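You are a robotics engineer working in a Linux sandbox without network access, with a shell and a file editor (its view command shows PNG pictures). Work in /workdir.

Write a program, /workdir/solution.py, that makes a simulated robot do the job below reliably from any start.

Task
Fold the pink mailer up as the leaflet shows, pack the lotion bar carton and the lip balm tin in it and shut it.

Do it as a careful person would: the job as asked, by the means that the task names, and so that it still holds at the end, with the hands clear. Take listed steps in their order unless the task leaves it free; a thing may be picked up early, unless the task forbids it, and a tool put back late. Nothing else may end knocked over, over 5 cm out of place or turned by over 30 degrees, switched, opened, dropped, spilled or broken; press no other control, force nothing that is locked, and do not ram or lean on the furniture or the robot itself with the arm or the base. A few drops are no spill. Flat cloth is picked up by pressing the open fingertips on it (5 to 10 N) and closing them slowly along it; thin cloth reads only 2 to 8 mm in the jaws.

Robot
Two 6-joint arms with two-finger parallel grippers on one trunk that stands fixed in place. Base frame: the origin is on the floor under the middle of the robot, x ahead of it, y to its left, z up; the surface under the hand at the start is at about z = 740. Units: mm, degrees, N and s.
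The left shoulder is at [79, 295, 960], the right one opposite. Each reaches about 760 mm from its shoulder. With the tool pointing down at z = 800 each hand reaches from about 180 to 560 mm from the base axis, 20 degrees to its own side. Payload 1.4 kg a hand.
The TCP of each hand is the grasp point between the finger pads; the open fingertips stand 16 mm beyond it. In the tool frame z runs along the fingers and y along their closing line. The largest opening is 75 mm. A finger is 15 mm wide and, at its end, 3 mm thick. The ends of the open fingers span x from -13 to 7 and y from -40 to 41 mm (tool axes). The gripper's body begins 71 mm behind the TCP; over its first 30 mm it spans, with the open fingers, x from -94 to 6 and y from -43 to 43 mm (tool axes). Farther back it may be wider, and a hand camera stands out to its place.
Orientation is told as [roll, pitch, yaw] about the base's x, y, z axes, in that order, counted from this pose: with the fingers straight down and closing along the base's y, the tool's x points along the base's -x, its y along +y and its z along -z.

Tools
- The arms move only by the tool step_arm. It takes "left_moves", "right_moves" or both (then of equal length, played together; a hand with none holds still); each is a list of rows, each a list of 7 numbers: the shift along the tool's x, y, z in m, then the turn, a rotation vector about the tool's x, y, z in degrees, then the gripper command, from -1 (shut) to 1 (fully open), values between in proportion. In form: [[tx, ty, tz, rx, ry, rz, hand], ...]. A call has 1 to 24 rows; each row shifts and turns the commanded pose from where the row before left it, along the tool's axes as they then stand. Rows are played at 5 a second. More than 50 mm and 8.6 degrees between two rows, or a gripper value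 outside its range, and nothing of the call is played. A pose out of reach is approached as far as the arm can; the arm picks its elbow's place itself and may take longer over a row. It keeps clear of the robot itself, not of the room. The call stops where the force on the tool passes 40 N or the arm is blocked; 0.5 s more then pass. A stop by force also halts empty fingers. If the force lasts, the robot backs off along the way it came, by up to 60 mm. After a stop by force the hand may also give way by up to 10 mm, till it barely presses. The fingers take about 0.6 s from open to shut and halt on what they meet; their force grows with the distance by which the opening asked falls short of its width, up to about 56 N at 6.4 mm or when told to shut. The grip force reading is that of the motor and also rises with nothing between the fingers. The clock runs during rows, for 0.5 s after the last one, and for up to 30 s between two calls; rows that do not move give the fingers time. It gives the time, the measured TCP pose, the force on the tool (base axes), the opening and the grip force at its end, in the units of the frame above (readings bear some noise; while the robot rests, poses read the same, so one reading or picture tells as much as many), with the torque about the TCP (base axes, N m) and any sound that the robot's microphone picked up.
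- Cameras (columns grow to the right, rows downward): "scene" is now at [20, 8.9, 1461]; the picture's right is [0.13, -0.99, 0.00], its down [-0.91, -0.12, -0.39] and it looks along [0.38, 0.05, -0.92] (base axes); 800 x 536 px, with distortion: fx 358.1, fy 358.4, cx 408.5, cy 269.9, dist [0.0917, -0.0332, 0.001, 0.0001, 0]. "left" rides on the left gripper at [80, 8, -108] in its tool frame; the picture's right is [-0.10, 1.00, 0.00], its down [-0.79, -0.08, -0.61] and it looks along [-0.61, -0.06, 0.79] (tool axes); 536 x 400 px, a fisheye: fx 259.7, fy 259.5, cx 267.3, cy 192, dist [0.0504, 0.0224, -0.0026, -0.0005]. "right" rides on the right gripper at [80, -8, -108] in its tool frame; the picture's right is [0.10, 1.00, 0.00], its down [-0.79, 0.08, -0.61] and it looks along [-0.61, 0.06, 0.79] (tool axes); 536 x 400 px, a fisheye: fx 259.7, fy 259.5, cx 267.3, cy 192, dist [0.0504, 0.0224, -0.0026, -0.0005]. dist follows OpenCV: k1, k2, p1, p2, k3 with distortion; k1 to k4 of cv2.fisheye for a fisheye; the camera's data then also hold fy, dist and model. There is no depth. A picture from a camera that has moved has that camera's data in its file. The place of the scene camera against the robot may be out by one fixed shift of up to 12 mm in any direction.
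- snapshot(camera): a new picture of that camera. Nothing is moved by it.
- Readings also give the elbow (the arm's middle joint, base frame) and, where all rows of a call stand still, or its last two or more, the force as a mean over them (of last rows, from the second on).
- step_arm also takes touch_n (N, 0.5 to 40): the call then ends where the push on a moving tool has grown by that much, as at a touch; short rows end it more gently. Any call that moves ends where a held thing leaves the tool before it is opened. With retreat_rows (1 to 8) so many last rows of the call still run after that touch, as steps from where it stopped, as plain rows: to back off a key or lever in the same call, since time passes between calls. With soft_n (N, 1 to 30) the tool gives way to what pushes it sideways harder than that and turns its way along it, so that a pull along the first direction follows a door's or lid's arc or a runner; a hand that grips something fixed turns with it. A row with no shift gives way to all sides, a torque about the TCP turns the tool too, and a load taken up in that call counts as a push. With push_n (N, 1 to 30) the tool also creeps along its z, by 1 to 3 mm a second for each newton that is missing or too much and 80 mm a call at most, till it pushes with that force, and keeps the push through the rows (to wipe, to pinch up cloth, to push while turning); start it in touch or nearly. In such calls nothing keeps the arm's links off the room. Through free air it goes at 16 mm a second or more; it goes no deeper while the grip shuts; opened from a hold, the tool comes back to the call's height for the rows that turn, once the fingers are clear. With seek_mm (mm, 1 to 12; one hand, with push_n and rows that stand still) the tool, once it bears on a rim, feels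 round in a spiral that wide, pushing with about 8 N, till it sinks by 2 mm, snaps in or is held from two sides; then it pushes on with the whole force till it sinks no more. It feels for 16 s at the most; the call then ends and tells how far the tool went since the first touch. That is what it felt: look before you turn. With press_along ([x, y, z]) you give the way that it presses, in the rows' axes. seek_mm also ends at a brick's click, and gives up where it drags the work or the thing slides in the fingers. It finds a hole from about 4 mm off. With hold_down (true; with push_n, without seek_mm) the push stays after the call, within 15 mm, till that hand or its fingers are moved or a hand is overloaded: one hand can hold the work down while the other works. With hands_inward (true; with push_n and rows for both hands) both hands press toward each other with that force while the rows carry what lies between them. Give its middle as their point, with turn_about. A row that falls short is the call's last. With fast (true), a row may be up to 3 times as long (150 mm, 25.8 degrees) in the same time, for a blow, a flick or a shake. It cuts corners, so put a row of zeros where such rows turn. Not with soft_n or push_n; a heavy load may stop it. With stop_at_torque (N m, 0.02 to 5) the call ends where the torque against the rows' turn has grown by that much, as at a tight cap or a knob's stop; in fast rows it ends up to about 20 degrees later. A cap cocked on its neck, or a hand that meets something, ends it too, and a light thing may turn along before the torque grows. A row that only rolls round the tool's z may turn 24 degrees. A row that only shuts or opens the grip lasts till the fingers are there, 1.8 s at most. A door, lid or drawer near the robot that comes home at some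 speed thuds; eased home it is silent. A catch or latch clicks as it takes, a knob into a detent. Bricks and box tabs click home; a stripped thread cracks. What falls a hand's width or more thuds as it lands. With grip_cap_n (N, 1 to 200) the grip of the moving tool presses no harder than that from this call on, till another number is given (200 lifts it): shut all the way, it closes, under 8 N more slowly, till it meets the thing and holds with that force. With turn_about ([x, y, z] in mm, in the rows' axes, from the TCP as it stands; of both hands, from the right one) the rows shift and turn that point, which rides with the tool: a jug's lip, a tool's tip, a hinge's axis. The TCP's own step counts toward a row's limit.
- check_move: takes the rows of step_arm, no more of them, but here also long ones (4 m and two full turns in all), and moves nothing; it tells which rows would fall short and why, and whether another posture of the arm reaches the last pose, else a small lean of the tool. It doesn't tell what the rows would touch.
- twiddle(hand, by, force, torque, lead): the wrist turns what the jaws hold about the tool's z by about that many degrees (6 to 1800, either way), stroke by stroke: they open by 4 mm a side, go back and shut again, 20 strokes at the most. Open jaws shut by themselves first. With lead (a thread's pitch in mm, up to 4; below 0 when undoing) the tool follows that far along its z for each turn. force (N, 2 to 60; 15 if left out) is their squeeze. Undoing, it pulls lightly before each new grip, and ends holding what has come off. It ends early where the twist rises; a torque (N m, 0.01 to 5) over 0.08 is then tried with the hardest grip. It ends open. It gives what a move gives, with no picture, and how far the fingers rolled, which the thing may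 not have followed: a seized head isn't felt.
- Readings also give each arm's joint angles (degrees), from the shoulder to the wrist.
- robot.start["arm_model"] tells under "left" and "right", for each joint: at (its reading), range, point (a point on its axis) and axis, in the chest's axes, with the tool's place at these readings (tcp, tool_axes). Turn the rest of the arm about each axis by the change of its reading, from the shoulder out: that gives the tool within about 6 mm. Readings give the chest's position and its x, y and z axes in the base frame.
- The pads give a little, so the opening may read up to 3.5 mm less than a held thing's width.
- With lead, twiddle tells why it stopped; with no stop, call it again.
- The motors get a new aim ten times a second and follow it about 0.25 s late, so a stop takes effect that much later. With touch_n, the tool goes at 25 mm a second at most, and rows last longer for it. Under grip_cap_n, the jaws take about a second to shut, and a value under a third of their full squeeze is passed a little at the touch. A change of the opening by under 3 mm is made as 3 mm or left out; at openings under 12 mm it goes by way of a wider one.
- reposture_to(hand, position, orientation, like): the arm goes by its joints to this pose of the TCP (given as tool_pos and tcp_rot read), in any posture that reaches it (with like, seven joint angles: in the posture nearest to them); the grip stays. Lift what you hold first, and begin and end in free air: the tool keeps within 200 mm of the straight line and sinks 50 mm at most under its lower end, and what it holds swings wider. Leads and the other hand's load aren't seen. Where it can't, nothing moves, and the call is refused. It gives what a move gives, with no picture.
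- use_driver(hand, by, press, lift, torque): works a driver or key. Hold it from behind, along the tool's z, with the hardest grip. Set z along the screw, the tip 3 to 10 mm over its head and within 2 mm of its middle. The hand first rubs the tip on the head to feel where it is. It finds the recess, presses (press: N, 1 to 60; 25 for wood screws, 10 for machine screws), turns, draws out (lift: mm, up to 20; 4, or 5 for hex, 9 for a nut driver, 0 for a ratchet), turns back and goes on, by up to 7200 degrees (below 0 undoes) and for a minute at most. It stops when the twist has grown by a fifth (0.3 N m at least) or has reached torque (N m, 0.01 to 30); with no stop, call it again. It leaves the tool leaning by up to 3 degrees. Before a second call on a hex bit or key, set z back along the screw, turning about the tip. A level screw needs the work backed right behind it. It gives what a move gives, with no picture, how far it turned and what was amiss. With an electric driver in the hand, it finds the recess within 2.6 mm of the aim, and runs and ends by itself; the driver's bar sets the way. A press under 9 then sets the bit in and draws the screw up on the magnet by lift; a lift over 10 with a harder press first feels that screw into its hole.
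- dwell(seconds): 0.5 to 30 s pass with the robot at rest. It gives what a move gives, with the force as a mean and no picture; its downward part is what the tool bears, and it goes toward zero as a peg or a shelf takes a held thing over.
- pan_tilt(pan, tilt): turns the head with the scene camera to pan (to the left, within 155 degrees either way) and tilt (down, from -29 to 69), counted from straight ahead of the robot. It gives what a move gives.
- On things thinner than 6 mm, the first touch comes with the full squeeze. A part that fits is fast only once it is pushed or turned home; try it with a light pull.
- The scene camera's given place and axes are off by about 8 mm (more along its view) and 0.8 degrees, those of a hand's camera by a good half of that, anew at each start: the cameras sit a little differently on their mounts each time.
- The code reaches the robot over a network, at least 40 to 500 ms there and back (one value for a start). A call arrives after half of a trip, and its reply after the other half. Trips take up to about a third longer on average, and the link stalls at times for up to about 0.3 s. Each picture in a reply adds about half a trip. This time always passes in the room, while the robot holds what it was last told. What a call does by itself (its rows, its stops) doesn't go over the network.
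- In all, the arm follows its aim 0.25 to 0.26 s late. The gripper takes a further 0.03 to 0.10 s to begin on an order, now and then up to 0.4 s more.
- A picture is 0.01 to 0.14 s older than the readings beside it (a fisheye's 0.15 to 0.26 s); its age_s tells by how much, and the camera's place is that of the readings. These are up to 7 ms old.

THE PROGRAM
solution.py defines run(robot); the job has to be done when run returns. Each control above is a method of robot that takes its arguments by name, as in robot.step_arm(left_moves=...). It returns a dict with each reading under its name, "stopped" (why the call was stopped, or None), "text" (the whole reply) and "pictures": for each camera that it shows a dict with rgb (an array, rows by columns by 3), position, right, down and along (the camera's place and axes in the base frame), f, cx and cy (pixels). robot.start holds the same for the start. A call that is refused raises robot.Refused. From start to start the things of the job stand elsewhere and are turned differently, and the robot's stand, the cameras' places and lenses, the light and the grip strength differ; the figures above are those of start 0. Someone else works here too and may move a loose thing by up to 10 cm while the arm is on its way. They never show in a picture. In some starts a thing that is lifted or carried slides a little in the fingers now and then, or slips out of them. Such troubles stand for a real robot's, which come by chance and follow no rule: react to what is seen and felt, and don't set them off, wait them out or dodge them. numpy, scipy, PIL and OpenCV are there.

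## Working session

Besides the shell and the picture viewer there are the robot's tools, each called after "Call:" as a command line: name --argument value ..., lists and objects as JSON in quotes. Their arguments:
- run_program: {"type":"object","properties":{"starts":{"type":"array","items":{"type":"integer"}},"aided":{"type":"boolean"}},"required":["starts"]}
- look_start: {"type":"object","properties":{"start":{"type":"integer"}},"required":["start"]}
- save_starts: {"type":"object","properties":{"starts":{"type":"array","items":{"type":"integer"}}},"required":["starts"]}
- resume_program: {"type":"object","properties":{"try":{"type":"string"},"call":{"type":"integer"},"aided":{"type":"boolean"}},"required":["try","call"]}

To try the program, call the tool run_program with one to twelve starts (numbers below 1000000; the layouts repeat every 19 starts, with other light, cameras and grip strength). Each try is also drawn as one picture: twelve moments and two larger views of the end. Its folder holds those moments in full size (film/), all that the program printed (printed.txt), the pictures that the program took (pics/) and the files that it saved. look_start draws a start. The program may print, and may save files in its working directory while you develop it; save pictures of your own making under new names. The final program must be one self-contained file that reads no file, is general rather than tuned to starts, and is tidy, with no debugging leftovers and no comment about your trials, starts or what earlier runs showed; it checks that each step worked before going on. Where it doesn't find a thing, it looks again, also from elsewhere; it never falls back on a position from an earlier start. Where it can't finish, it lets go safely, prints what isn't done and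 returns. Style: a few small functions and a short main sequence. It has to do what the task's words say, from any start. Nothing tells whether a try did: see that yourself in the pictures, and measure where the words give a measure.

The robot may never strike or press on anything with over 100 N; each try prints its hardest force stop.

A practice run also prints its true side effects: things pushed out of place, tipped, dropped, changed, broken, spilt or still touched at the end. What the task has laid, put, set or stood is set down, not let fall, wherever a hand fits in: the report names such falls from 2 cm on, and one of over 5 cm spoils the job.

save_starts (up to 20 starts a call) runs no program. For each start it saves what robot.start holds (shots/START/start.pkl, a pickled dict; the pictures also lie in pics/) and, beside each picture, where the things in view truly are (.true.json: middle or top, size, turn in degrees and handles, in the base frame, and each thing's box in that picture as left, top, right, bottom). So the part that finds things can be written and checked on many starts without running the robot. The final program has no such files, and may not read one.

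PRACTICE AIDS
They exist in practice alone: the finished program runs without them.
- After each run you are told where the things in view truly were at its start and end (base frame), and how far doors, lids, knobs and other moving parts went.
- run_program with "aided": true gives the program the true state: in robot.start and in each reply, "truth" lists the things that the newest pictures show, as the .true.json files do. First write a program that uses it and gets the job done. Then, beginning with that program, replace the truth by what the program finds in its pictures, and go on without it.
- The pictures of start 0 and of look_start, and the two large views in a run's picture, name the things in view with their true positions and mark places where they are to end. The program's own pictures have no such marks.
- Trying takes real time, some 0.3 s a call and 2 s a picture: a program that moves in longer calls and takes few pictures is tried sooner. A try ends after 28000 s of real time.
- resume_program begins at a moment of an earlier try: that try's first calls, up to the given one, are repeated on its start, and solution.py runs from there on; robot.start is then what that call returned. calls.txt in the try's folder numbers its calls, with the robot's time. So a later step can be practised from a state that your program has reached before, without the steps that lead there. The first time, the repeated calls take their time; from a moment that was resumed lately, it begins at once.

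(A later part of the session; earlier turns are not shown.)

```bash
cd /workdir; cat src/e_fold.py src/f_walls.py src/g_sides.py
```

```text
# ---------------------------------------------------------------- folding

def hold(body, side, box, point, R, opening=60, force=26):
    """Press the mailer's base on the table with both fingertips."""
    x, y = point
    body.move(**{side: [box.way(side, "base", (x, y, z), R, opening) for z in (75, 10)]}, speed=30, rest=0)
    body.move(**{side: [box.way(side, "base", (x, y, 2), R, opening, (0, 0, -f)) for f in (0, force)]}, speed=4)


def let_go(body, side, rise=80):
    arm = body[side]
    body.move(**{side: [Way(arm.goal), Way(pose([0, 0, rise]) @ arm.goal)]}, rest=0)


def sweep(body, side, box, panel, table, step=15):
    """Push a panel round its crease with a fingertip. The table's rows give, as for the left hand:
    the crease's angle, the most force, the fingertip's place on the panel, the hand's axes, the opening."""
    arm = body[side]
    angles = [row[0] for row in table]
    crease = np.r_[PANELS[panel][1], 0]

    def at(angle, push):
        k = min(np.searchsorted(angles, angle, "right"), len(table) - 1)
        a, b = (box.bent({panel: angle}).touch(side, panel, *row[2:]) for row in table[k - 1:k + 1])
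        way = a.toward(b, (angle - angles[k - 1]) / (angles[k] - angles[k - 1]))
        most = np.interp(angle, angles, [row[1] for row in table])
        way.force[:3] = box.bent({panel: angle}).frame(panel)[:3, 2] * min(push, most)
        way.box = box.bent({panel: angle})  # DEV
        return way

    angle, push = angles[0], 0.0
    for _ in range(int((angles[-1] - angles[0]) / step) + 8):
        aim = min(angle + step, angles[-1])
        body.move(**{side: at(aim, push)}, speed=6)
        frame = box.bent({panel: aim}).frame(panel)
        lag = frame[:3, 2] @ (arm.goal - arm.where())[:3, 3]
        radius = (np.array(table[-1][2]) * [1, SIDE[side], 0] - crease) @ unit(crease)
        angle, push = max(angles[0], aim - atan2(lag, radius)), max(0, norm(arm.force) + 0.2 * lag)
        tell(body, "  sweep %d %d f %.1f" % (aim, angle, norm(arm.force)), frame, side)  # DEV
        if angle > angles[-1] - 3:
            return
    shot(body, "stuck", ("scene", "left", "right"), box.place)  # DEV
    raise Failed("the %s did not fold" % panel)


def lead(body, side, ways, most=5):
    """Lead a hand through waypoints against the card's spring, pushing harder where it trails."""
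    extra = np.zeros(3)
    for way in ways:
        for _ in range(3):
            step = Way(way.tip, way.opening, way.force[:3] + extra)
            step.box = getattr(way, "box", None)  # DEV
            body.move(**{side: step}, speed=5)
            lag = body[side].lag()
            tell(body, "  lead %s" % extra, pose([440, 0, 740]), side)  # DEV
            if norm(lag) < 4:
                break
            extra = np.clip(extra + lag * [0.09, 0.12, 0.18], -most, most)


def ahead(tilt, lean):
    """Axes of a left hand that closes along y: leaning ahead, and tilted with the fingertips inward."""
    return rot(x=-tilt) @ hand(0, lean)


def inward(pitch, lean):
    """Axes of a left hand that closes along x: leaning inward, and pitched with the fingertips to the front."""
    return rot(y=pitch) @ hand(-90, lean)


def lift_lid(body, side, box, press=8):
    """Take the flat lid up by pressing a pad on the wing's far edge, so that the back crease gives."""
    arm, out = body[side], rot(z=21)

    def at(gap, z, back=0, press=0, lift=0):
        point = np.array([200, 95, z]) + gap * out[:, 0]
        force = rot(y=-back) @ out @ [-press, 0, lift]
        return box.bent({"back": back}).touch(side, "lid", point, out @ inward(6 - back / 3, lean), 50, force)
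    for lean in (25, 30, 35, 40):
        if arm.ease(at(12, 45).tip) > 15:
            break
    body.move(**{side: [at(12, 45), at(9, 8)]})
    body.settle(side)
    body.move(**{side: [at(9, 0), at(9, 0, lift=-4)]}, speed=3)
    z = -arm.lag()[2]
    body.move(**{side: [at(9, z, lift=-3), at(0, z, 0, 2, -3), at(0, z, 0, press, -2)]}, speed=3)
    tell(body, "in %d" % lean, box.place, side)  # DEV
    body.move(**{side: [at(0, z, back, press, 1.5) for back in (5, 10, 15, 20)]}, speed=8, rest=0)
    tell(body, "up20", box.place, side)  # DEV
    body.move(**{side: [at(0, z, back, 0.8 * press, 1) for back in (30, 40, 48)]}, speed=10)
    tell(body, "up42", box.place, side)  # DEV
    body.move(**{side: [at(0, z, 32, 3), at(0, z, 22), at(12, z, 22), at(12, 30, 22)]}, speed=15, rest=0)
    tell(body, "off", box.place, side)  # DEV
    box.angles["back"] = 12


def lid_way(box, back, lid=0, place=None, force=(0, 0, 0)):
    """The waypoint of the hand that grips the lid."""
    way = Way(box.bent({"back": back, "lid": lid}, place).frame("lid") @ box.grip, 0, force)
    way.box = box.bent({"back": back, "lid": lid}, place)  # DEV
    return way


def take_lid(body, side, box):
    """Get a finger under the side of the raised tuck flap, stand the lid up and grip it."""
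    def at(back, point, R, push=0):
        return box.bent({"back": back}).touch(side, "lid", point, R, 55, rot(y=-back) @ [0, 0, push])
    for lean in (10, 20, 30, 35):
        if body[side].ease(at(15, (236, 92, 20), ahead(35, lean)).tip) > 15:
            break
    body.move(**{side: [at(15, (236, 92, 20), ahead(35, lean)), at(0, (236, 88, 5), ahead(48, lean))]})
    body.settle(side, within=2)
    body.move(**{side: at(0, (238, 58, 5), ahead(52, lean))}, speed=10, rest=0)
    tell(body, "under %d" % lean, box.place, side)  # DEV
    path = [at(back, (x, y, z), rot(y=-back) @ ahead(tilt, turn), 1.5) for back, x, y, z, tilt, turn in (
        (18, 237, 55, -12, 58, lean - 10), (35, 232, 52, -12, 68, lean - 28), (50, 222, 50, -10, 76, -22),
        (66, 202, 50, -7, 83, -32), (82, 180, 52, -4, 88, -38))]
    body.move(**{side: path}, speed=14, rest=0)
    tell(body, "raised", box.place, side)  # DEV
    box.grip = mirrored(side, pose([182, 50, 0], ahead(90, -38)))
    body.move(**{side: lid_way(box, 78, 8)}, speed=6, rest=3)
    x, y, z = (inv(box.frame("base")) @ body[side].where())[:3, 3]
    box.grip[:2, 3] = 51.6 + np.hypot(x - 51.6, z), y
    tell(body, "gripped", box.place, side)  # DEV


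def carry(body, side, box, place):
    """Slide the mailer over the table by its lid."""
    stops = [between(box.place, place, t) for t in (0, 0.33, 0.67, 1)]
    body.move(**{side: [lid_way(box, 75, 10, stop) for stop in stops]}, speed=12)
    box.place = place
    tell(body, "carried", box.place, side)  # DEV


def pin_front(body, side, box):
    hold(body, side, box, (-72, 40), inward(-22, 28), 0, 22)


def unpin(body, side):
    let_go(body, side, 35)
    body.move(**{side: Way(pose([0, 170 * SIDE[side], 40]) @ body[side].goal)}, speed=35, rest=0)


def break_front(body, side, box):
    """While the other hand pins the front wall, lift the base by the lid, so that the front crease gives."""
    def at(angle, lift):
        crease = pose([-51.6, 0, 1.5])
        place = box.place @ crease @ pose(R=rot(y=-angle)) @ inv(crease)
        return lid_way(box, 90 - angle / 5, -17 - angle / 8, place, (0, 0, lift))
    pin_front(body, OTHER[side], box)
    body.move(**{side: [at(angle, 2) for angle in (5, 15, 25, 35, 50, 65)]}, speed=10)
    tell(body, "F65", box.place, side)  # DEV
    body.move(**{side: [at(angle, 0) for angle in (50, 35, 25)]}, speed=15, rest=0)
    unpin(body, OTHER[side])
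    body.move(**{side: [at(12, 0), lid_way(box, 95, -17)]}, speed=12)
    box.angles["front"] = 27
    tell(body, "down", box.place, side)  # DEV


def stand_back(body, side, box, goal=155):
    """Bend the back wall far over by the gripped lid, so that it stays upright; the other hand pins the mailer."""
    def at(back, lid, force, torque):
        wall, way = box.bent({"back": back}).frame("back"), lid_way(box, back, lid)
        force = box.place[:3, :3] @ [force[0], 0, force[1]]
        lever = apply(wall, [112.7, box.grip[1, 3], 0]) - way.tip[:3, 3]
        way.force = np.r_[force, np.cross(lever, force) + torque * wall[:3, 1]]
        return way

    def thumb(back, push, above=0):
        way = box.bent({"back": back, "lid": 128 - back}).touch(other, "back", (105, 62, -3), inward(8, 34), 0, (-push / 4, 0, -push))
        way.tip[2, 3] += above
        return way
    other = OTHER[side]
    pin_front(body, OTHER[side], box)
    body.move(**{side: [at(90, -3, (-4, 0), 100), at(105, -14, (-6.5, -2), 200), at(120, -30, (-6, -4), 200),
                        at(132, -42, (-5, -6), 200)]}, speed=6)
    tell(body, "B132", box.place, side)  # DEV
    body.move(**{side: at(134, -30, (0, -6), 0)})
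    unpin(body, OTHER[side])
    tell(body, "alone", box.place, side)  # DEV
    body.move(**{side: at(145, -15, (0, -12), -120)}, speed=6)
    tell(body, "B145", box.place, side)  # DEV
    body.move(**{other: [thumb(145, 0, 70), thumb(145, 0, 12)]})
    body.move(**{other: thumb(145, 3)}, speed=4)
    for push in (8, 11, 13, 15, 17, 19, 21):
        back = min(goal, 145 + 0.7 * push)
        body.move(**{side: at(back, 128 - back, (0, -6), 0), other: thumb(back, push)}, speed=4, rest=2)
        x, _, z = (inv(box.frame("base")) @ body[other].where())[:3, 3]
        tell(body, "back %d f %.1f" % (atan2(z, x - 51.6) + 7, push), box.place, side, other)  # DEV
        if atan2(z, x - 51.6) + 7 > goal - 1.5:
            break
    body.move(**{side: at(146, -20, (0, -6), 0), other: [thumb(150, 0), thumb(145, 0, 70)]}, rest=0)
    body.move(**{other: box.way(other, "base", (-20, 230, 110), inward(0, 30))}, speed=35, rest=0)
    tell(body, "B146", box.place, side)  # DEV
    body.move(**{side: [at(135, -20, (0, -3), 0)] + [lid_way(box, back, -18) for back in (120, 105, 90)]}, speed=8)
    box.angles.update(back=86, lid=-15)
    tell(body, "B87", box.place, side)  # DEV


def release_lid(body, side):
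    goal = body[side].goal
    body.move(**{side: [Way(goal, 40), Way(pose([0, 100 * SIDE[side], 10]) @ goal)]}, speed=15, rest=0)


FRONT_SWEEP = [(angle, 6 if angle < 140 else 14, (x, -55, -3), inward(pitch, 38), 0)
               for angle, x, pitch in ((18, -108, -30), (45, -100, -30), (100, -96, -25), (135, -96, -25), (147, -96, -25))]


def stand_front(body, side, box):
    """Bend the front wall far over, so that it stays upright."""
    hold(body, OTHER[side], box, (0, 160), inward(0, 32), 60, 23)
    R = FRONT_SWEEP[0][3]
    body.move(**{side: [box.way(side, "base", (x, -55, z), R, 0) for x, z in ((-125, 60), (-118, 12))]}, rest=0)
    tell(body, "before F", box.place, side)  # DEV
    sweep(body, side, box, "front", FRONT_SWEEP)
    tell(body, "F146", box.place, side)  # DEV
    back = [box.bent({"front": a}).touch(side, "front", *FRONT_SWEEP[-1][2:]) for a in (120, 95, 70)]
    body.move(**{side: back + [Way(pose([-10, 0, 70]) @ back[-1].tip)]}, rest=0)
    box.angles["front"] = 85
    tell(body, "F free", box.place, side)  # DEV


def front_way(side, box, front=87, up=28, opening=0, press=0, place=None):
    """The waypoint of a hand that holds the front wall from above."""
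    R = rot(y=-90) @ inward(0, 26)
    return box.bent({"front": front}, place).way(side, "front", (-51.6 - up, 58, 0), R, opening, (0, 0, -press))


def take_front(body, side, box):
    front = box.angles["front"]
    body.move(**{side: front_way(side, box, front, 95, 40)})
    body.move(**{side: front_way(side, box, front, 28, 40)}, speed=15)
    body.settle(side, within=1)
    body.move(**{side: front_way(side, box, front)}, rest=3)
    body.move(**{side: [front_way(side, box, front, press=14), front_way(side, box, press=14)]}, speed=4)
    box.angles["front"] = 87
    tell(body, "F held", box.place, side)  # DEV


def release_front(body, side, box):
    path = [front_way(side, box), front_way(side, box, 85, 28, 30), front_way(side, box, 85, 100, 30)]
    body.move(**{side: path + [stand_by(side, box)]}, speed=15, rest=0)


def stand_by(side, box):
    """Where a hand waits, with its camera on the mailer."""
    return box.way(side, "base", (-25, 190, 130), inward(-10, 28), 40)


# The shut fingers' way round each ear: their place on the base, their pitch, and their push.
EAR_WAYS = {
    "back": [(68, 117, -27, -1, 0), (42, 115, -27, -1.5, 0), (27, 108, -27, -1, -0.7), (19, 95, -27, -0.3, -1),
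             (23, 78, -27, 0.3, -1), (33, 63, -27, 0.7, -0.7), (45, 55, -27, 1, 0), (52, 54, -27, 1.3, 0)],
    "front": [(-58, 117, -25, 1, 0), (-36, 114, -22, 1.5, 0), (-24, 106, -15, 1, -0.7), (-19, 94, -8, 0.3, -1),
              (-22, 78, 0, -0.3, -1), (-31, 64, 6, -0.7, -0.7), (-42, 56, 12, -1, 0), (-48, 54, 14, -1.3, 0)]}


def fold_ear(body, side, box, wall):
    """Turn an ear far into the box, so that it stays in line with the side."""
    def at(x, y, pitch, fx=0, fy=0, z=23):
        way = box.way(side, "base", (x, y, z), inward(pitch, 45), 0, (fx, fy, 0))
        way.box = box.bent({"%s %s ear" % (side, wall): max(0, atan2(51.6 - abs(x), y - 85)) if y > 60 else 160})  # DEV
        return way
    table, ear = EAR_WAYS[wall], "%s %s ear" % (side, wall)
    behind = np.sign(table[0][0]) * (abs(table[0][0]) + 13 + 52 * cos(box.angles[wall]) - 45 * sin(min(box.angles[ear], -4)))
    body.move(**{side: [at(behind, 175, -26, z=55), at(behind, 150, -26)]})
    tell(body, wall + " ear start", box.place, side)  # DEV
    body.move(**{side: [at(behind, 138, -26), at(0.92 * behind, 123, -26)] + [at(*row) for row in table]}, speed=6, rest=2)
    tell(body, wall + " ear", box.place, side)  # DEV
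    back = [at(*row[:3]) for row in table[:2:-1]]
    body.move(**{side: back + [at(0, 125, -10, z=30)]}, speed=8, rest=0)
    box.angles[ear] = 86


def fold_ears(body, side, box):
    """Fold both ears of one side; the other hand's fingers hold the base and keep the walls from tipping in."""
    hold(body, OTHER[side], box, (0, 47), inward(0, 26), 44, 18)
    watch(body, box, side + "earhold", side)
    for wall in EAR_WAYS:
        fold_ear(body, side, box, wall)
    body.move(**{side: stand_by(side, box)}, rest=0)
    let_go(body, OTHER[side], 90)
    body.move(**{OTHER[side]: stand_by(OTHER[side], box)})
    tell(body, "ears done", box.place, side)  # DEV


def raise_lid(body, side, box):
    """Nudge the lid forward from behind, so that it and the back wall come to rest upright."""
    def at(back, lid, y=50):
        return box.bent({"back": back, "lid": lid}).touch(side, "lid", (232, y, -12), hand(-68, 65), 0)
    back, lid = box.angles["back"] - 9, box.angles["lid"]
    body.move(**{side: [at(back + 10, lid, 170), at(back, lid, 115), at(back, lid)]}, rest=0)
    tell(body, "behind lid", box.place, side)  # DEV
    body.move(**{side: [at(back + 15, lid), at(85, -10), at(92, -2)]}, speed=15)
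    tell(body, "lid pushed", box.place, side)  # DEV
    body.move(**{side: [at(78, -10), at(78, -10, 150)]}, speed=12, rest=0)
    box.angles.update(back=85, lid=-4)


def roll_wall(body, side, box):
    """Raise a side wall and roll its inner half over the ears."""
    other = OTHER[side]

    def at(angles, r, z, tilt, opening, push=0):
        bent = box.bent({side + " " + name: angle for name, angle in zip(("outer", "top", "inner"), angles)})
        way = bent.touch(side, side + " inner", (-4, 156.2 + r, z), ahead(tilt, 20), opening)
        way.force[:3] = push * bent.frame(side + " inner")[:3, 2]
        return way
    edge = pose([0, (215 if box.angles[other + " outer"] < 45 else 105) * SIDE[other], 0])
    lifted = box.place @ edge @ pose(R=rot(x=7 * SIDE[side])) @ inv(edge)
    body.move(**{other: [front_way(other, box), front_way(other, box, place=lifted)]}, speed=4)
    tell(body, "lifted", box.place, other)  # DEV
    body.move(**{side: [at((0, 0, 0), 78, 85, 40, 0), at((0, 0, 0), 78, 30, 52, 0), at((0, 0, 0), 44, 20, 55, 0)]}, rest=0)
    tell(body, "under", box.place, side)  # DEV
    body.move(**{other: [front_way(other, box), front_way(other, box, press=14)]}, speed=8)
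    tell(body, "lowered", box.place, side, other)  # DEV
    for stage in ROLL:
        body.move(**{side: [at(angles, r, -2, tilt, -opening, push) for angles, r, tilt, opening, push in stage]}, speed=5, rest=2)
        tell(body, "roll %s" % (stage[-1],), box.place, side)  # DEV
    box.angles.update({side + " outer": 88, side + " top": 80, side + " inner": 50})


# Angles of the three creases, the inner finger's distance from the last one, the hand's tilt and opening, the push.
ROLL = [[((15, 5, 3), 45, 55, 0, 1), ((30, 5, 3), 44, 52, 0, 1), ((50, 8, 3), 42, 45, 0, 1)],
        [((70, 12, 3), 40, 35, 25, 0.3), ((90, 15, 5), 40, 20, 55, 1), ((90, 35, 10), 35, 10, 55, 2), ((90, 55, 10), 25, 0, 50, 1.5)],
        [((90, 75, 8), 18, 0, 40, 2), ((90, 90, 8), 16, 0, 36, 3), ((90, 90, 15), 16, 0, 34, 5)],
        [((90, 90, 25), 17, 0, 32, 6), ((90, 90, 45), 20, 0, 29, 5), ((90, 90, 65), 27, 0, 22, 3)]]


def lock_wall(body, side, box):
    """Pinch the rolled wall lightly and press it down with the palm till its tab clicks into the base."""
    def at(x, z, lean, opening, press=0):
        return box.way(side, "base", (x, 85, z), hand(0, lean), opening, (0, 0, -press))
    body.move(**{side: [at(4, 36, 28, 36), at(24, 21, 47, 36)]}, speed=6)
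    tell(body, "low", box.place, side)  # DEV
    body.cap_grip(side, 30)
    body.sounds = ""
    for opening, x, z in ((24, 24, 19), (17, 22, 24), (12.5, 20, 28), (9.4, 22, 28)):
        body.move(**{side: at(x, z, 47, opening)}, speed=2, rest=2)
        tell(body, "pinch %d" % opening, box.place, side)  # DEV
    for press in (0, 3, 6, 9):
        if body.sounds:
            break
        body.move(**{side: at(25, 10, 47, 9.4, press)}, speed=3)
        tell(body, "drag %d" % press, box.place, side)  # DEV
    for press in (6, 10, 14):
        if body.sounds and press > 6:
            break
        body.move(**{side: at(25, 11, 47, 18, press)}, speed=3, rest=2)
        tell(body, "press %d" % press, box.place, side)  # DEV
    body.cap_grip(side, 200)
    body.move(**{side: [at(25, 14, 47, 18), at(25, 20, 45, 40), at(0, 85, 30, 40)]}, speed=15, rest=0)
    box.angles.update({side + " outer": 90, side + " top": 86, side + " inner": 94})
    tell(body, "locked", box.place, side)  # DEV
    if not body.sounds and body.robot.n:
        raise Failed("the %s wall did not lock" % side)
```

```bash
cd /workdir; cat src/h_pack.py src/i_lid.py src/m_main.py; cat dev/lib.py; cat /tmp/q.sh /tmp/s.sh
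```

```text
# ---------------------------------------------------------------- packing

GRASP = pose([0, 0, 6], hand(0, 24))  # the fingertips against the middle of an item's underside


def with_item(place, height, opening=0):
    return Way(pose([0, 0, height]) @ place @ GRASP, opening)


def pick(body, side, item):
    """Grip the item that lies at this pose lightly by its sides; gives its pose as the hand has it."""
    arm = body[side]
    item = max((item, item @ pose(R=rot(z=180))), key=lambda T: arm.ease(with_item(T, 20).tip))
    beside = [410, 290 * SIDE[side], TABLE]
    body.move(**{side: [with_item(pose(beside), 90, 75), with_item(pose(beside, item[:3, :3]), 50, 75), with_item(item, 30, 75)]})
    body.settle(side, within=2)
    body.move(**{side: with_item(item, 0, 75)}, speed=8)
    body.settle(side, within=1.2)
    body.cap_grip(side, 9)
    body.move(**{side: with_item(item, 0)}, rest=6)
    tell(body, "gripped", item, side)  # DEV
    return item


def put(body, side, place):
    """Set the held item down at this pose."""
    opening = body[side].width + 8
    body.move(**{side: with_item(place, 8)}, speed=10)
    body.settle(side, within=1.5)
    body.move(**{side: with_item(place, -2)}, speed=3)
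    tell(body, "down", place, side)  # DEV
    body.move(**{side: with_item(place, 0, opening)}, rest=2)
    body.cap_grip(side, 200)
    body.move(**{side: with_item(place, 85, opening)}, speed=15, rest=0)


def make_room(body, side, box):
    """Set an item farther aside if it lies where the mailer will be slid and folded."""
    edge = np.concatenate([PANELS[side + " " + name][2] for name in ("front ear", "inner")])
    swept = np.concatenate([apply(between(box.place, WORK, t), np.c_[edge, 0 * edge[:, 0]]) for t in np.linspace(0, 1, 20)])
    item = place = find_item(body, side)
    room = {"left": 92, "right": 70}[side]
    if norm(swept - item[:3, 3], axis=1).min() > room:
        return
    while norm(swept - place[:3, 3], axis=1).min() < room + 20:
        place = pose([np.clip(440 - place[0, 3], -5, 5), 10 * SIDE[side], 0]) @ place
    item = pick(body, side, item)
    body.move(**{side: with_item(item, 12)}, speed=8, rest=0)
    put(body, side, pose(place[:3, 3]))
    body.move(**{side: Way(parked(side), 75)}, speed=35, rest=0)
    tell(body, "room", place, side)  # DEV


def pack(body, side, box):
    """Put this side's item into its half of the box."""
    item = pick(body, side, find_item(body, side))
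    beside = [410, 290 * SIDE[side], TABLE]
    inside = box.place @ pose([6, 28 * SIDE[side], 3])
    near = inside @ pose([-15, 150 * SIDE[side], 0])
    body.move(**{side: [with_item(place, 15) for place in (item, pose(beside, item[:3, :3]), pose(beside), near)]}, speed=15)
    body.move(**{side: [with_item(near, 75), with_item(inside, 75)]}, speed=20)
    tell(body, "over", box.place, side)  # DEV
    body.settle(side, within=2)
    put(body, side, inside)
    body.move(**{side: stand_by(side, box)})
    tell(body, "out", box.place, side)  # DEV


# ---------------------------------------------------------------- the lid

def at_lid(side, box, y, front, opening, press=0):
    """The waypoint of a hand that comes at the upright lid from the side, by the place of its front finger."""
    R = rot(x=max(0, y - 70) / 5) @ ahead(90, -16)
    return box.way(side, "lid", (155, y, front - opening / 2), R, opening, (0, 0, -press))


def grip_lid(body, side, box):
    """Hold the upright lid across its flat wing, and press the box on the table with it."""
    body.move(**{side: [at_lid(side, box, y, 20, 40) for y in (165, 110, 55)]}, speed=20)
    body.settle(side, within=1)
    box.angles["lid"] = -8
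    body.move(**{side: at_lid(side, box, 55, 0, 0)}, rest=3)
    body.move(**{side: at_lid(side, box, 55, 0, 0, 10)})
    tell(body, "lid held", box.frame("lid"), side)  # DEV


def leave_lid(body, side, box):
    path = [at_lid(side, box, *row) for row in ((55, 0, 0), (56, 30, 36), (75, 42, 50), (130, 42, 50))]
    body.move(**{side: path + [stand_by(side, box)]}, speed=15, rest=0)


TUCK_SWEEP = [(angle, 6, (x, 15, -3), inward(pitch, lean), 0)
              for angle, x, pitch, lean in ((0, 256, -15, 62), (45, 254, -15, 55), (90, 252, -20, 45), (130, 252, -30, 40))]


def fold_tuck(body, side, box):
    R = TUCK_SWEEP[0][3]
    body.move(**{side: [box.touch(side, "tuck", point, R, 0) for point in ((256, 130, -25), (256, 80, -25), (256, 15, -25))]}, rest=0)
    tell(body, "behind tuck", box.frame("lid"), side)  # DEV
    sweep(body, side, box, "tuck", TUCK_SWEEP)
    tell(body, "tuck in", box.frame("lid"), side)  # DEV
    back = [box.bent({"tuck": a}).touch(side, "tuck", (252, y, -3), inward(-20, 45), 0) for a, y in ((100, 15), (70, 15), (40, 15), (40, 150))]
    body.move(**{side: back}, speed=15, rest=0)
    box.angles["tuck"] = 72


def fold_wing(body, side, box):
    """Push a wing round with the front finger, get the other one behind the lid, and squeeze."""
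    def at(angle, radius, opening):
        bent = box.bent({side + " wing": min(angle + 9, 178)})
        return at_lid(side, bent, 77 + radius * cos(angle), radius * sin(angle), opening)
    body.move(**{side: [at(-8, 90, 6), at(-16, 42, 6)]}, speed=20, rest=0)
    tell(body, "behind wing", box.frame("lid"), side)  # DEV
    for angle, radius, opening in ((0, 40, 6), (25, 39, 22), (50, 39, 40), (75, 39, 48), (100, 39, 48), (120, 39, 42), (135, 39, 33)):
        body.move(**{side: at(angle, radius, opening)}, speed=6)
        tell(body, "wing %d" % angle, box.frame("lid"), side)  # DEV
    body.move(**{side: [at(160, 26, 11), at(180, 22, 0)]}, speed=4, rest=3)
    box.angles[side + " wing"] = 178
    body.move(**{side: at_lid(side, box, 55, 0, 0, 10)})
    tell(body, "squeezed", box.frame("lid"), side)  # DEV


def hold_side(body, side, box):
    """Hold the box down with both fingertips on top of a side wall."""
    def at(y, z, press=0):
        return box.way(side, "base", (-12, y, z), inward(0, 56), 60, (0, -press / 7, -press))
    body.move(**{side: [at(120, 80), at(83, 73)]})
    body.settle(side)
    body.move(**{side: [at(83, 68), at(83, 68, 14)]}, speed=3)
    tell(body, "side held", box.place, side)  # DEV


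def crease_lid(body, side, box):
    """Push the lid down once, so that its crease gives."""
    def at(lid, gap=0, y=-20, push=0):
        bent = box.bent({"lid": lid})
        way = bent.touch(side, "lid", (196, y, -4 - gap), inward(0, 45), 0)
        way.force[:3] = push * bent.frame("lid")[:3, 2]
        return way
    lid = box.angles["lid"]
    body.move(**{side: [at(lid, 22, y) for y in (130, 60, -20)]}, speed=20, rest=0)
    tell(body, "behind", box.place, side)  # DEV
    lead(body, side, [at(lid, push=push) for lid, push in ((lid, 0.5), (5, 1.5), (25, 2.5), (45, 3), (62, 3), (74, 3))])
    tell(body, "creased", box.place, side, OTHER[side])  # DEV
    body.move(**{side: [at(60), at(40), at(25, 15), at(25, 15, 130)]}, speed=15, rest=0)
    box.angles["lid"] = 35


def shut_lid(body, side, box):
    """Pinch the tuck flap toward the lid, lower it in behind the front wall, and press the lid home."""
    def on_lid(lid, pitch, opening, push):
        bent = box.bent({"lid": lid})
        way = bent.touch(side, "lid", (181, -20, -5), inward(pitch, 42), opening)
        way.force[:3] = push * bent.frame("lid")[:3, 2]
        return way

    def astride(lid, tuck, push=0, above=0):
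        bent = box.bent({"lid": lid, "tuck": tuck})
        top, flap = (inv(box.frame("base")) @ bent.frame(panel) for panel in ("lid", "tuck"))
        rear, front = apply(top, [181, -20, -2]), apply(flap, [241, -20, -2])
        x, _, z = rear - front
        return bent.way(side, "base", (rear + front) / 2 + [0, 0, 3 + above], inward(-atan2(z, x), 42), np.hypot(x, z),
                        push * top[:3, 2] - max(0, tuck - 76) / 13 * top[:3, 0])
    lid, tuck = box.angles["lid"], box.angles["tuck"]
    body.move(**{side: [astride(lid, tuck, above=above) for above in (50, 10)]}, speed=20)
    body.settle(side, within=1.5)
    tell(body, "astride", box.place, side)  # DEV
    lead(body, side, [astride(*row) for row in ((lid, tuck), (43, 92), (45, 116), (57, 116, 1), (68, 116, 2))])
    tell(body, "tucked", box.place, side, OTHER[side])  # DEV
    box.angles["tuck"] = 104
    body.move(**{side: on_lid(66, -31, 47, 2)}, speed=5, rest=3)
    tell(body, "opened", box.place, side)  # DEV
    lead(body, side, [on_lid(*row) for row in ((72, -10, 56, 2.5), (84, 0, 60, 4))])
    body.move(**{side: on_lid(91, 0, 60, 8)}, speed=4, rest=3)
    tell(body, "down", box.place, side, OTHER[side])  # DEV
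    box.angles.update(lid=90, tuck=90)


# ---------------------------------------------------------------- the job

def step_back(body, box):
    body.move(**{side: stand_by(side, box) for side in SIDE})


def clear_table(body, box):
    for side in SIDE:
        make_room(body, side, box)
    watch(body, box, "room")


def fetch(body, box):
    side = box.hand = "left" if rotvec(box.place)[2] >= 0 else "right"
    other = OTHER[side]
    hold(body, other, box, (-12, 30), hand(-65, 33), 75, 23)
    watch(body, box, "held")
    lift_lid(body, side, box)
    watch(body, box, "lifted", side)
    if box.angles["back"] < 5:
        raise Failed("the lid did not come up")
    take_lid(body, side, box)
    let_go(body, other, 40)
    body.move(**{other: Way(parked(other))}, speed=35)
    if body[side].width < 1:
        raise Failed("the lid was not gripped")
    watch(body, box, "taken")
    carry(body, side, box, WORK)
    watch(body, box, "carried")


def long_walls(body, box):
    side, other = box.hand, OTHER[box.hand]
    stand_back(body, side, box)
    watch(body, box, "back", other)
    break_front(body, side, box)
    release_lid(body, side)
    watch(body, box, "broken", side, other)
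    stand_front(body, other, box)
    let_go(body, side)
    step_back(body, box)
    watch(body, box, "front", *SIDE)


def ears(body, box):
    for side in SIDE:
        fold_ears(body, side, box)
        watch(body, box, side + "ears", *SIDE)


def side_walls(body, box):
    for side in SIDE:
        take_front(body, OTHER[side], box)
        watch(body, box, side + "held", side)
        if box.angles["back"] < 85:
            raise_lid(body, side, box)
            body.move(**{side: stand_by(side, box)})
            watch(body, box, "lidup", side)
        if box.angles["back"] < 78:
            raise Failed("the back wall does not stand")
        roll_wall(body, side, box)
        watch(body, box, side + "rolled")
        lock_wall(body, side, box)
        body.move(**{side: stand_by(side, box)})
        release_front(body, OTHER[side], box)
        watch(body, box, side + "wall", *SIDE)


def packing(body, box):
    for side in SIDE:
        pack(body, side, box)
        watch(body, box, side + "packed", side)


def flaps(body, box):
    grip_lid(body, "left", box)
    watch(body, box, "lidheld", "right")
    fold_tuck(body, "right", box)
    fold_wing(body, "right", box)
    body.move(left=[at_lid("left", box, *row) for row in ((55, 0, 0), (55, 10, 20), (110, 10, 20), (165, 10, 20))], speed=15)
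    watch(body, box, "wing")
    fold_wing(body, "left", box)
    for side in SIDE:
        leave_lid(body, side, box)
    watch(body, box, "wings", *SIDE)


def closing(body, box):
    hold_side(body, "left", box)
    crease_lid(body, "right", box)
    body.move(right=stand_by("right", box))
    watch(body, box, "creased", "right")
    shut_lid(body, "right", box)
    let_go(body, "right", 70)
    let_go(body, "left", 40)
    step_back(body, box)
    watch(body, box, "shut", *SIDE)


STEPS = [clear_table, fetch, long_walls, ears, side_walls, packing, flaps, closing]
"""dev loader: all of src plus helpers"""
import glob,pickle,sys,os,time
for _f in sorted(glob.glob('/workdir/src/*.py')): exec(compile(open(_f).read(),_f,'exec'))
np.set_printoptions(precision=1,suppress=True,linewidth=170)
_out=[None]
def log(*a):
    a=[round(float(x),2) if isinstance(x,(float,np.floating)) else x for x in a]
    print(*a,file=_out[0] or sys.stdout,flush=True)
SHORT={'front wall':'F','back wall':'B','lid':'lid','tuck flap':'tuck'}
for _s in SIDE:
    for _a,_b in (('front ear','fe'),('back ear','be'),('outer wall','o'),('wall top','t'),('inner wall','i'),('lid wing','w')): SHORT[_s+' '+_a]=_s[0].upper()+_b
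class Spy:
    """records calls, truth and pictures"""
    def __init__(s,robot,n=0):
        s.r=robot; s.start=robot.start; s.Refused=robot.Refused; s.n=n; s.truth={}; s.seen=set(); s.note(robot.start); s.k=0
    def note(s,r):
        if 'truth' in r:
            s.seen=set()
            for t in r['truth']:
                n=t['name'].replace('pink mailer ',''); n=SHORT.get(n,n); s.truth[n]=t; s.seen.add(n)
    def __getattr__(s,name):
        def call(**k):
            s.n+=1; r=getattr(s.r,name)(**k); s.note(r)
            for l in r['text'].splitlines():
                if any(w in l for w in ('sound','click','thud','heard','short','reach')): log('  TEXT',l)
            return r
        return call
    def angles(s): return {n:round(s.truth[n]['now'],1) for n in SHORT.values() if n in s.seen}
def begin(robot,state=None):
    _out[0]=open('out.txt','w')
    if state is None:
        spy=Spy(robot); body=Body(spy); return body,None
    n,d,extra=pickle.load(open(glob.glob('/workdir/runs/'+state.replace('/','*/')+'.pkl')[0],'rb'))
    body=Body.__new__(Body); body.__dict__.update(d); body.robot=Spy(robot,n)
    for a in body.arms.values(): a.force=np.r_[a.force,np.zeros(6)][:6]
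    return body,extra
def mark(body,name,extra=None):
    d={k:v for k,v in body.__dict__.items() if k!='robot'}
    pickle.dump((body.robot.n,d,extra),open(name+'.pkl','wb')); log('MARK',name,'call',body.robot.n,'t',body.reply['time'])
def shot(body,tag,cams=('scene',),box=None):
    A={}
    for c in cams:
        v=body.look(c); body.robot.k+=1; A.update(body.robot.angles())
        pickle.dump((v.data,v.camera,box,{n:body.robot.truth[n] for n in body.robot.seen},{s:(body[s].where(),body[s].width,body[s].q) for s in SIDE}),open('v%03d_%s_%s.pkl'%(body.robot.k,tag,c),'wb'))
    m=body.robot.truth.get('pink mailer',{})
    log(tag,' '.join('%s=%g'%x for x in A.items() if abs(x[1])>.25),m.get('centre'),m.get('yaw'),m.get('tilt'))
def tell(body,tag,box,*sides):
    o=[]
    for s in sides:
        a=body[s]; w=(inv(box)@a.where())[:3,3]; o+=[s[0],w,'err',w-(inv(box)@a.goal)[:3,3],'w',a.width]
    m=body.robot.truth.get('pink mailer',{})
    log(tag,*o,' '.join('%s=%g'%x for x in body.robot.angles().items() if abs(x[1])>.25),*[int(x) for x in m.get('centre',[])],m.get('yaw'),m.get('tilt'))
def low(p,R,w):
    """tip pose with the lower finger's end at p"""
    y=R[:,1]*-np.sign(R[2,1]); return pose(np.array(p,float)-y*(w/2+1.5),R)
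def track_flat(body,side,blank):
    view=body.look(side)
    for reach in (25,12,6,3):
        points, pixels, across = outline_edges(view, blank, reach)
        local = apply(inv(blank), points)
        fit = least_squares(lambda x: edge_misses(view, (apply(blank @ slide(x), local), pixels, across), None), np.zeros(3), loss="cauchy", f_scale=reach / 4)
        blank = blank @ slide(fit.x)
    return blank
def true_box(body):
    m=body.robot.truth['pink mailer']; return pose([*m['centre'][:2],740],rot(z=m['yaw']+90))
def est_force(a,M):
    """force that the tip puts on things, mailer frame"""
    q=a.q; here=apply(forward(a.side,q),TIP)
    L=np.array([apply(forward(a.side,q+d),TIP)-here for d in np.eye(6)*.1])/np.radians(100)
    fr=a.drag*a.usual_friction(q)
    t=(inverse(a.side,a.sent)-q+a.droop-fr*a.way)*a.STIFFNESS; w=1/(fr*a.STIFFNESS)
    return M[:3,:3].T@np.linalg.lstsq(L*w[:,None],t*w,rcond=None)[0]
LONG={'F':'front','B':'back','lid':'lid','tuck':'tuck'}
for _s in SIDE:
    for _a,_b in (('front ear','fe'),('back ear','be'),('outer','o'),('top','t'),('inner','i'),('wing','w')): LONG[_s[0].upper()+_b]=_s+' '+_a
def layouts():
    import json
    o=[]
    for k in range(19):
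        T={t['name']:t for t in json.load(open(glob.glob(f'/workdir/shots/{k}/pics/*scene*.true.json')[0]))['things']}
        m=T['pink mailer']; o.append((pose([*m['centre'][:2],740],rot(z=m['yaw']+90)),T))
    return o
def truth_place(T):
    """base pose in the true frame from truth pivots"""
    m=T['pink mailer']; P=[((0,0,1.5),m['centre'])]
    for n,p in (('F',(-51.6,0)),('B',(51.6,0)),('Lo',(0,88.4)),('Ro',(0,-88.4))):
        if n in T: P.append(((*p,1.5),T[n]['pivot']))
    a,b=map(np.array,zip(*P)); yaw=m['yaw']+90
    f=least_squares(lambda x:np.r_[(apply(pose([x[0],x[1],740],rot(z=x[2])),a)-b)[:,:2].ravel(),x[2]-yaw],[*m['centre'][:2],yaw]).x
    return pose([f[0],f[1],740],rot(z=f[2]))
def true_mailer(body):
    r=body.robot; T={n:r.truth[n] for n in r.seen}
    return Mailer(body.to_mine@truth_place(T if 'pink mailer' in T else r.truth)).bent({LONG[n]:t['now'] for n,t in r.truth.items() if n in LONG})
def link(body,M,start):
    import json
    T={SHORT.get(t['name'].replace('pink mailer ',''),t['name']):t for t in json.load(open(glob.glob(f'/workdir/shots/{start}/pics/*scene*.true.json')[0]))['things']}
    body.to_mine=M@inv(truth_place(T))
def fresh(robot):
    body,_=begin(robot)
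    for side in SIDE: body.reposture(side,parked(side))
    M=locate_blank(body); body.to_mine=M@inv(truth_place(body.robot.truth))
    shot(body,'flat',('scene',),M)
    for side in SIDE:
        shots=survey(body,side); pickle.dump((body[side],[(v.data,q,w) for v,q,w in shots],M),open('survey_%s.pkl'%side,'wb'))
        calibrate(body[side],shots,M)
    mark(body,'cal',M); return body,M
def quiet(f):
    def run(robot):
        try: f(robot)
        except Exception:
            import traceback; log(" | ".join(l.strip() for l in traceback.format_exc().splitlines()[-7:] if "~" not in l and "^^" not in l).replace("/workdir/src/","")[-330:].replace(" | lib","\nlib"))
    return run
def again(robot,name):
    """resume: finds the newest mark of that name that matches robot.start"""
    for f in sorted(glob.glob('/workdir/runs/*/%s.pkl'%name))[::-1]:
        r=pickle.load(open(f,'rb'))[1]['reply']
        if abs(r['time']-robot.start['time'])<1.5 and norm(np.r_[r['left_tool_pos'],r['right_tool_pos']]-np.r_[robot.start['left_tool_pos'],robot.start['right_tool_pos']])<12:
            return begin(robot,'/'.join(f[:-4].split('/')[-2:]))
    raise RuntimeError('no mark')
def see(body,box,tag,S,*cams):
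    shot(body,tag,('scene',)+cams,box.place); t=true_mailer(body); box.place=t.place
    for k in ['front','back','lid']+[k for k in PANELS if 'ear' in k or 'wing' in k or k=='tuck']:
        if k in [LONG.get(n) for n in body.robot.truth]: box.angles[k]=t.angles[k]
    mark(body,tag,(box,S))
def true_item(body,name):
    t=body.robot.truth[name]; return body.to_mine@pose([*t['centre'][:2],740],rot(z=t['yaw']))
def items(body,box):
    for n in ('lotion bar carton','lip balm tin'):
        t=body.robot.truth[n]; T=inv(box.place)@true_item(body,n); log(n,T[:2,3],rotvec(T)[2],t['tilt'],t['foot_top_z'])
def watch(body,box,tag,*cams): see(body,box,tag,None,*cams)
ITEM={'left':'lotion bar carton','right':'lip balm tin'}
def find_item(body,side):
    shot(body,'item'+side,('scene',)); T=true_item(body,ITEM[side]); log(ITEM[side],T[:2,3],ITEM[side] in body.robot.seen)
    return T if side=='left' else pose(T[:3,3])
#!/bin/bash
/tmp/o.sh $1 | sed -E 's/([0-9])\.[0-9]*/\1/g; s/ [LR](fe|be|o|t|i)=[0-9]+//g'
#!/bin/bash
# s.sh N regex : one digest for each of the last N runs
for d in $(ls -d /workdir/runs/*|tail -$1); do echo "== $(basename $d)"; grep -E "$2|Failed|Error" $d/out.txt | grep -v '^MARK' | sed -E 's/ [A-Za-z]+=-?[01](\.[0-9])?\b//g; s/  +/ /g; s/\[ /[/g; s/([0-9])\.[0-9]*/\1/g; s/, 74[12]\]/]/' | cut -c1-170; done
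```

```bash
cd /workdir; ls -d runs/075*; cat /tmp/o.sh; for s in 19 27; do echo == $s; grep -A32 -E '^MARK back' runs/075_start$s/out.txt | cut -c1-170; done; df -h /workdir | tail -1; du -sh runs
```

```text
runs/075_start19
runs/075_start20
runs/075_start22
runs/075_start24
runs/075_start27
runs/075_start29
runs/075_start31
runs/075_start34
#!/bin/bash
# o.sh [n-th last run] : compact log
d=$(ls -d /workdir/runs/*|tail -${1:-1}|head -1); echo $d
sed -E 's/ [A-Za-z]+=-?[01](\.[0-9])?\b//g; s/  +/ /g; s/\[ /[/g; s/(=-?[0-9]+)\.[0-9]/\1/g' $d/out.txt | cut -c1-190
== 19
MARK back call 114 t 188.6
F65 l [-65.4  55.9 201.3] err [23.2  5.8  4.6] w 2.1 F=53.8 B=65.4 lid=-0.4 tuck=-0.5 Lbe=-26.1 Lw=0.9 Rfe=-0.7 Rbe=-26.1 Ro=3.5 399 16 784 -84.0 54
down l [ 60.8  50.6 134.7] err [-0.4  0.6  2. ] w 2.1 B=90.5 lid=-12.4 tuck=-0.5 Lbe=-26.1 Lo=0.8 Lw=0.9 Rfe=0.4 Ro=0.8 419 8 742 -89.0 1
broken lid=-12.4 tuck=-0.5 Lbe=-26.1 Lo=0.4 Lw=0.9 Rfe=0.4 Ro=0.7 [419.0, 8.0, 741.0] -89.0 0
MARK broken call 125 t 210.6
before F r [-122.8   52.3    9.6] err [-4.8 -2.7 -3.9] w 0.0 F=24.2 B=89.2 lid=-12.4 Lbe=-26.1 Lt=-0.3 Li=0.3 Lw=0.9 Rfe=0.4 Ro=0.7 419 8 742 -89.0 0
  sweep 33 18 f 0.0 r [-109.3   54.5  -15.7] err [ -5.7  -0.5 -12.7] w 0.0 F=25.3 B=89.1 lid=-12.4 Lbe=-26.1 Lt=-0.3 Li=0.3 Lw=0.9 Rfe=0.4 Ro=0.7 419 8 742 -89.0 0
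  sweep 33 21 f 2.5 r [-109.7   54.3  -12.4] err [-6.1 -0.7 -9.4] w 0.0 F=29 B=89.1 lid=-12.4 Lbe=-26.1 Lt=-0.3 Li=0.3 Lw=0.9 Rfe=0.4 Rbe=-26.1 Ro=0.7 419 8 742 -89.0 0
  sweep 36 30 f 4.4 r [-109.2   53.9   -7.7] err [-6.6 -1.1 -4.7] w 0.0 F=36.4 B=89.1 lid=-12.4 Lbe=-26.1 Lt=-0.3 Li=0.3 Lw=0.9 Rfe=0.4 Rbe=-26.1 Ro=0.7 419 8 742 -89.0 0
  sweep 45 57 f 5.3 r [-105.9   58.4    6.7] err [-5.9  3.4  9.7] w 0.0 F=57.6 B=89.1 lid=-12.4 Lbe=-26.1 Lo=2 Lt=-0.3 Li=0.4 Lw=0.9 Rfe=0.4 Rbe=-26.1 Ro=0.6 419 8 745 -8
  sweep 72 73 f 3.4 r [-102.4   59.3   -2. ] err [-4.4  4.3  1. ] w 0.0 F=74.3 B=89.1 lid=-12.4 tuck=-0.5 Lbe=-26.1 Lt=-0.4 Li=0.4 Lw=0.9 Rfe=0.4 Ro=0.6 419 8 742 -89.0 0
  sweep 88 85 f 3.2 r [-101.5   59.3   -5.3] err [-4.7  4.3 -2.3] w 0.0 F=87.7 B=89.1 lid=-12.4 tuck=-0.5 Lbe=-26.1 Lt=-0.4 Li=0.4 Lw=0.9 Rfe=0.4 Ro=0.6 420 8 741 -89.0 0
  sweep 100 98 f 3.7 r [-100.8   59.2   -4.5] err [-4.8  4.2 -1.5] w 0.0 F=101.3 B=89.1 lid=-12.4 tuck=-0.5 Lbe=-26.1 Lt=-0.4 Li=0.4 Lw=0.9 Rfe=0.4 Ro=0.6 420 8 741 -89.0
  sweep 113 110 f 4.0 r [-99.9  59.5  -5.6] err [-3.9  4.5 -2.6] w 0.0 F=113.7 B=89.1 lid=-12.4 tuck=-0.5 Lbe=-26.1 Lt=-0.4 Li=0.4 Lw=0.9 Rfe=0.4 Ro=0.6 420 8 741 -89.0 0
  sweep 125 125 f 4.5 r [-98.3  56.   -3.3] err [-2.3  1.  -0.3] w 0.0 F=128.1 B=89.1 lid=-12.4 tuck=-0.5 Lbe=-26.1 Lt=-0.4 Li=0.4 Lw=0.9 Rfe=0.3 Ro=0.3 420 8 741 -89.0 0
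  sweep 140 134 f 4.5 r [-97.8  56.7  -7. ] err [-1.8  1.7 -4. ] w 0.0 F=138.2 B=89.1 lid=-12.4 Lfe=-2.9 Lbe=-26.1 Lt=-0.4 Li=0.4 Lw=0.9 Rfe=-2.9 Rbe=-26.1 420 8 741 -89.
  sweep 147 137 f 5.3 r [-97.1  56.6 -10.5] err [-1.1  1.6 -7.5] w 0.0 F=141 B=89.1 lid=-12.4 Lfe=-7.4 Lbe=-26.1 Lt=-0.4 Li=0.4 Lw=0.9 Rfe=-7.4 Rbe=-26.1 420 8 741 -89.0 
  sweep 147 139 f 6.8 r [-97.   56.5  -9.1] err [-1.   1.5 -6.1] w 0.0 F=142.8 B=89.1 lid=-12.4 Lfe=-11.9 Lbe=-26.1 Lt=-0.4 Li=0.4 Lw=0.9 Rfe=-11.9 Rbe=-26.1 420 8 741 -8
  sweep 147 141 f 8.1 r [-96.9  56.5  -7.5] err [-0.9  1.5 -4.5] w 0.0 F=144.4 B=89.1 lid=-12.4 Lfe=-16 Lbe=-26.1 Lt=-0.4 Li=0.4 Lw=0.9 Rfe=-16 Rbe=-26.1 420 8 741 -89.0 
  sweep 147 141 f 9.0 r [-96.8  56.7  -7.2] err [-0.8  1.7 -4.2] w 0.0 F=145.1 B=89.1 lid=-12.4 Lfe=-18.1 Lbe=-26.1 Lt=-0.4 Li=0.4 Lw=0.9 Rfe=-18.1 Rbe=-26.1 420 8 741 -8
  sweep 147 142 f 9.8 r [-96.9  56.7  -6.1] err [-0.9  1.7 -3.1] w 0.0 F=145.9 B=89.1 lid=-12.4 Lfe=-20.2 Lbe=-26.1 Lt=-0.4 Li=0.4 Lw=0.9 Rfe=-20.2 Rbe=-26.1 420 8 741 -8
  sweep 147 143 f 10.4 r [-96.9  56.7  -5.7] err [-0.9  1.7 -2.7] w 0.0 F=146.4 B=89.1 lid=-12.4 Lfe=-22 Lbe=-26.1 Lt=-0.4 Li=0.4 Lw=0.9 Rfe=-22 Rbe=-26.1 420 8 741 -89.0
stuck F=146.6 B=89.1 lid=-12.4 Lfe=-22.4 Lbe=-26.1 Lt=-0.4 Li=0.4 Lw=0.9 Rfe=-22.4 Rbe=-26.1 [420.0, 8.0, 741.0] -89.0 0
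File "f_walls.py", line 157, in stand_front | sweep(body, side, box, "front", FRONT_SWEEP) | File "e_fold.py", line 45, in sweep | raise Failed("the %s did not fold" % pa
lib.Failed: the front did not fold
== 27
MARK back call 102 t 165.1
F65 l [-72.9  55.1 206.8] err [16.8  4.8  7.8] w 2.2 F=32.3 B=73.6 lid=-7 Lbe=-23 Lw=1.1 Rfe=1.4 Rbe=-23 Ro=0.5 388 15 791 -85.0 52
down l [ 63.8  50.7 137.1] err [2.1 0.4 2. ] w 2.2 B=93.7 lid=-15.4 Lbe=-23 Lw=1.1 Rfe=1.4 Ro=0.8 417 10 742 -90.0 0
broken lid=-15.5 Lbe=-23 Lw=1.1 Rfe=1.4 Rbe=-23 Ro=0.7 [416.0, 10.0, 741.0] -90.0 0
MARK broken call 113 t 186.7
before F r [-124.6   47.8    7.7] err [-6.6 -7.2 -5.8] w 0.0 F=14.2 B=87.8 lid=-15.5 Lbe=-23 Lt=-0.3 Li=0.4 Lw=1.1 Rfe=1.4 Ro=0.7 416 10 742 -90.0 0
  sweep 33 18 f 0.0 r [-111.5   54.8  -22.2] err [ -8.   -0.2 -19.2] w 0.0 F=14.6 B=87.8 lid=-15.5 Lbe=-23 Lt=-0.3 Li=0.4 Lw=1.1 Rfe=1.4 Ro=0.7 416 10 742 -90.0 0
  sweep 33 18 f 3.8 r [-112.1   53.9  -18.7] err [ -8.5  -1.1 -15.7] w 0.0 F=18.7 B=87.8 lid=-15.5 Lbe=-23 Lt=-0.4 Li=0.4 Lw=1.1 Rfe=1.4 Ro=0.7 417 10 742 -90.0 0
  sweep 33 18 f 6.0 r [-112.1   52.9  -17.1] err [ -8.6  -2.1 -14.1] w 0.0 F=20.6 B=87.8 lid=-15.5 Lbe=-23 Lt=-0.4 Li=0.4 Lw=1.1 Rfe=1.4 Ro=0.7 418 10 742 -90.0 0
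  sweep 33 18 f 6.0 r [-112.    52.9  -16.7] err [ -8.4  -2.1 -13.7] w 0.0 F=20.8 B=87.8 lid=-15.5 Lbe=-23 Lt=-0.4 Li=0.4 Lw=1.1 Rfe=1.4 Ro=0.7 418 10 742 -90.0 0
  sweep 33 18 f 6.0 r [-111.9   52.8  -16.5] err [ -8.3  -2.2 -13.5] w 0.0 F=20.9 B=87.8 lid=-15.5 Lbe=-23 Lt=-0.4 Li=0.4 Lw=1.1 Rfe=1.4 Ro=0.7 418 10 742 -90.0 0
  sweep 33 18 f 6.0 r [-111.9   52.8  -16.4] err [ -8.3  -2.2 -13.4] w 0.0 F=21 B=87.8 lid=-15.5 Lbe=-23 Lt=-0.4 Li=0.4 Lw=1.1 Rfe=1.4 Ro=0.7 418 10 742 -89.0 0
  sweep 33 18 f 6.0 r [-111.6   52.7  -16.1] err [ -8.1  -2.3 -13.1] w 0.0 F=21.1 B=87.8 lid=-15.5 Lbe=-23 Lt=-0.4 Li=0.4 Lw=1.1 Rfe=1.4 Ro=0.7 418 10 742 -89.0 0
  sweep 33 18 f 6.0 r [-111.6   52.7  -16. ] err [ -8.1  -2.3 -13. ] w 0.0 F=21.1 B=87.8 lid=-15.5 Lbe=-23 Lt=-0.4 Li=0.4 Lw=1.1 Rfe=1.4 Ro=0.7 418 11 742 -89.0 0
  sweep 33 18 f 6.0 r [-111.6   52.7  -15.8] err [ -8.   -2.3 -12.8] w 0.0 F=21.2 B=87.8 lid=-15.5 Lbe=-23 Lo=0.3 Lt=-0.4 Li=0.4 Lw=1.1 Rfe=1.4 Ro=0.7 419 11 742 -89.0 0
  sweep 33 18 f 6.0 r [-111.6   52.7  -15.7] err [ -8.1  -2.3 -12.7] w 0.0 F=21.3 B=87.8 lid=-15.5 Lbe=-23 Lo=0.3 Lt=-0.4 Li=0.4 Lw=1.1 Rfe=1.4 Ro=0.7 419 11 742 -89.0 0
  sweep 33 18 f 6.0 r [-111.6   52.7  -15.7] err [ -8.   -2.3 -12.7] w 0.0 F=21.3 B=87.8 lid=-15.5 Lbe=-23 Lo=0.3 Lt=-0.4 Li=0.4 Lw=1.1 Rfe=1.4 Ro=0.7 419 11 742 -89.0 0
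  sweep 33 18 f 6.0 r [-111.6   52.7  -15.6] err [ -8.1  -2.3 -12.6] w 0.0 F=21.4 B=87.8 lid=-15.5 Lbe=-23 Lo=0.3 Lt=-0.4 Li=0.4 Lw=1.1 Rfe=1.4 Ro=0.7 419 11 742 -89.0 0
  sweep 33 18 f 6.0 r [-111.6   52.7  -15.4] err [ -8.   -2.3 -12.4] w 0.0 F=21.5 B=87.8 lid=-15.5 Lbe=-23 Lo=0.4 Lt=-0.4 Li=0.4 Lw=1.1 Rfe=1.4 Ro=0.7 419 11 742 -89.0 0
  sweep 33 18 f 6.0 r [-111.6   52.8  -15.3] err [ -8.1  -2.2 -12.3] w 0.0 F=21.6 B=87.8 lid=-15.5 Lbe=-23 Lo=0.4 Lt=-0.4 Li=0.4 Lw=1.1 Rfe=1.4 Ro=0.7 419 11 742 -89.0 0
  sweep 33 18 f 6.0 r [-111.7   52.8  -15.3] err [ -8.2  -2.2 -12.3] w 0.0 F=21.6 B=87.8 lid=-15.5 Lbe=-23 Lo=0.4 Lt=-0.4 Li=0.4 Lw=1.1 Rfe=1.4 Ro=0.7 419 11 742 -89.0 0
  sweep 33 18 f 6.0 r [-111.6   52.8  -15.2] err [ -8.1  -2.2 -12.2] w 0.0 F=21.7 B=87.8 lid=-15.5 Lbe=-23 Lo=0.4 Lt=-0.4 Li=0.4 Lw=1.1 Rfe=1.4 Ro=0.7 419 11 742 -89.0 0
stuck F=21.7 B=87.8 lid=-15.5 Lbe=-23 Lo=0.4 Lt=-0.4 Li=0.4 Lw=1.1 Rfe=1.4 Ro=0.7 [419.0, 11.0, 742.0] -89.0 0
File "f_walls.py", line 157, in stand_front | sweep(body, side, box, "front", FRONT_SWEEP) | File "e_fold.py", line 45, in sweep | raise Failed("the %s did not fold" % pa
lib.Failed: the front did not fold
/dev/vda        252G  2.9G   79G   4% /
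1.4G	runs
```

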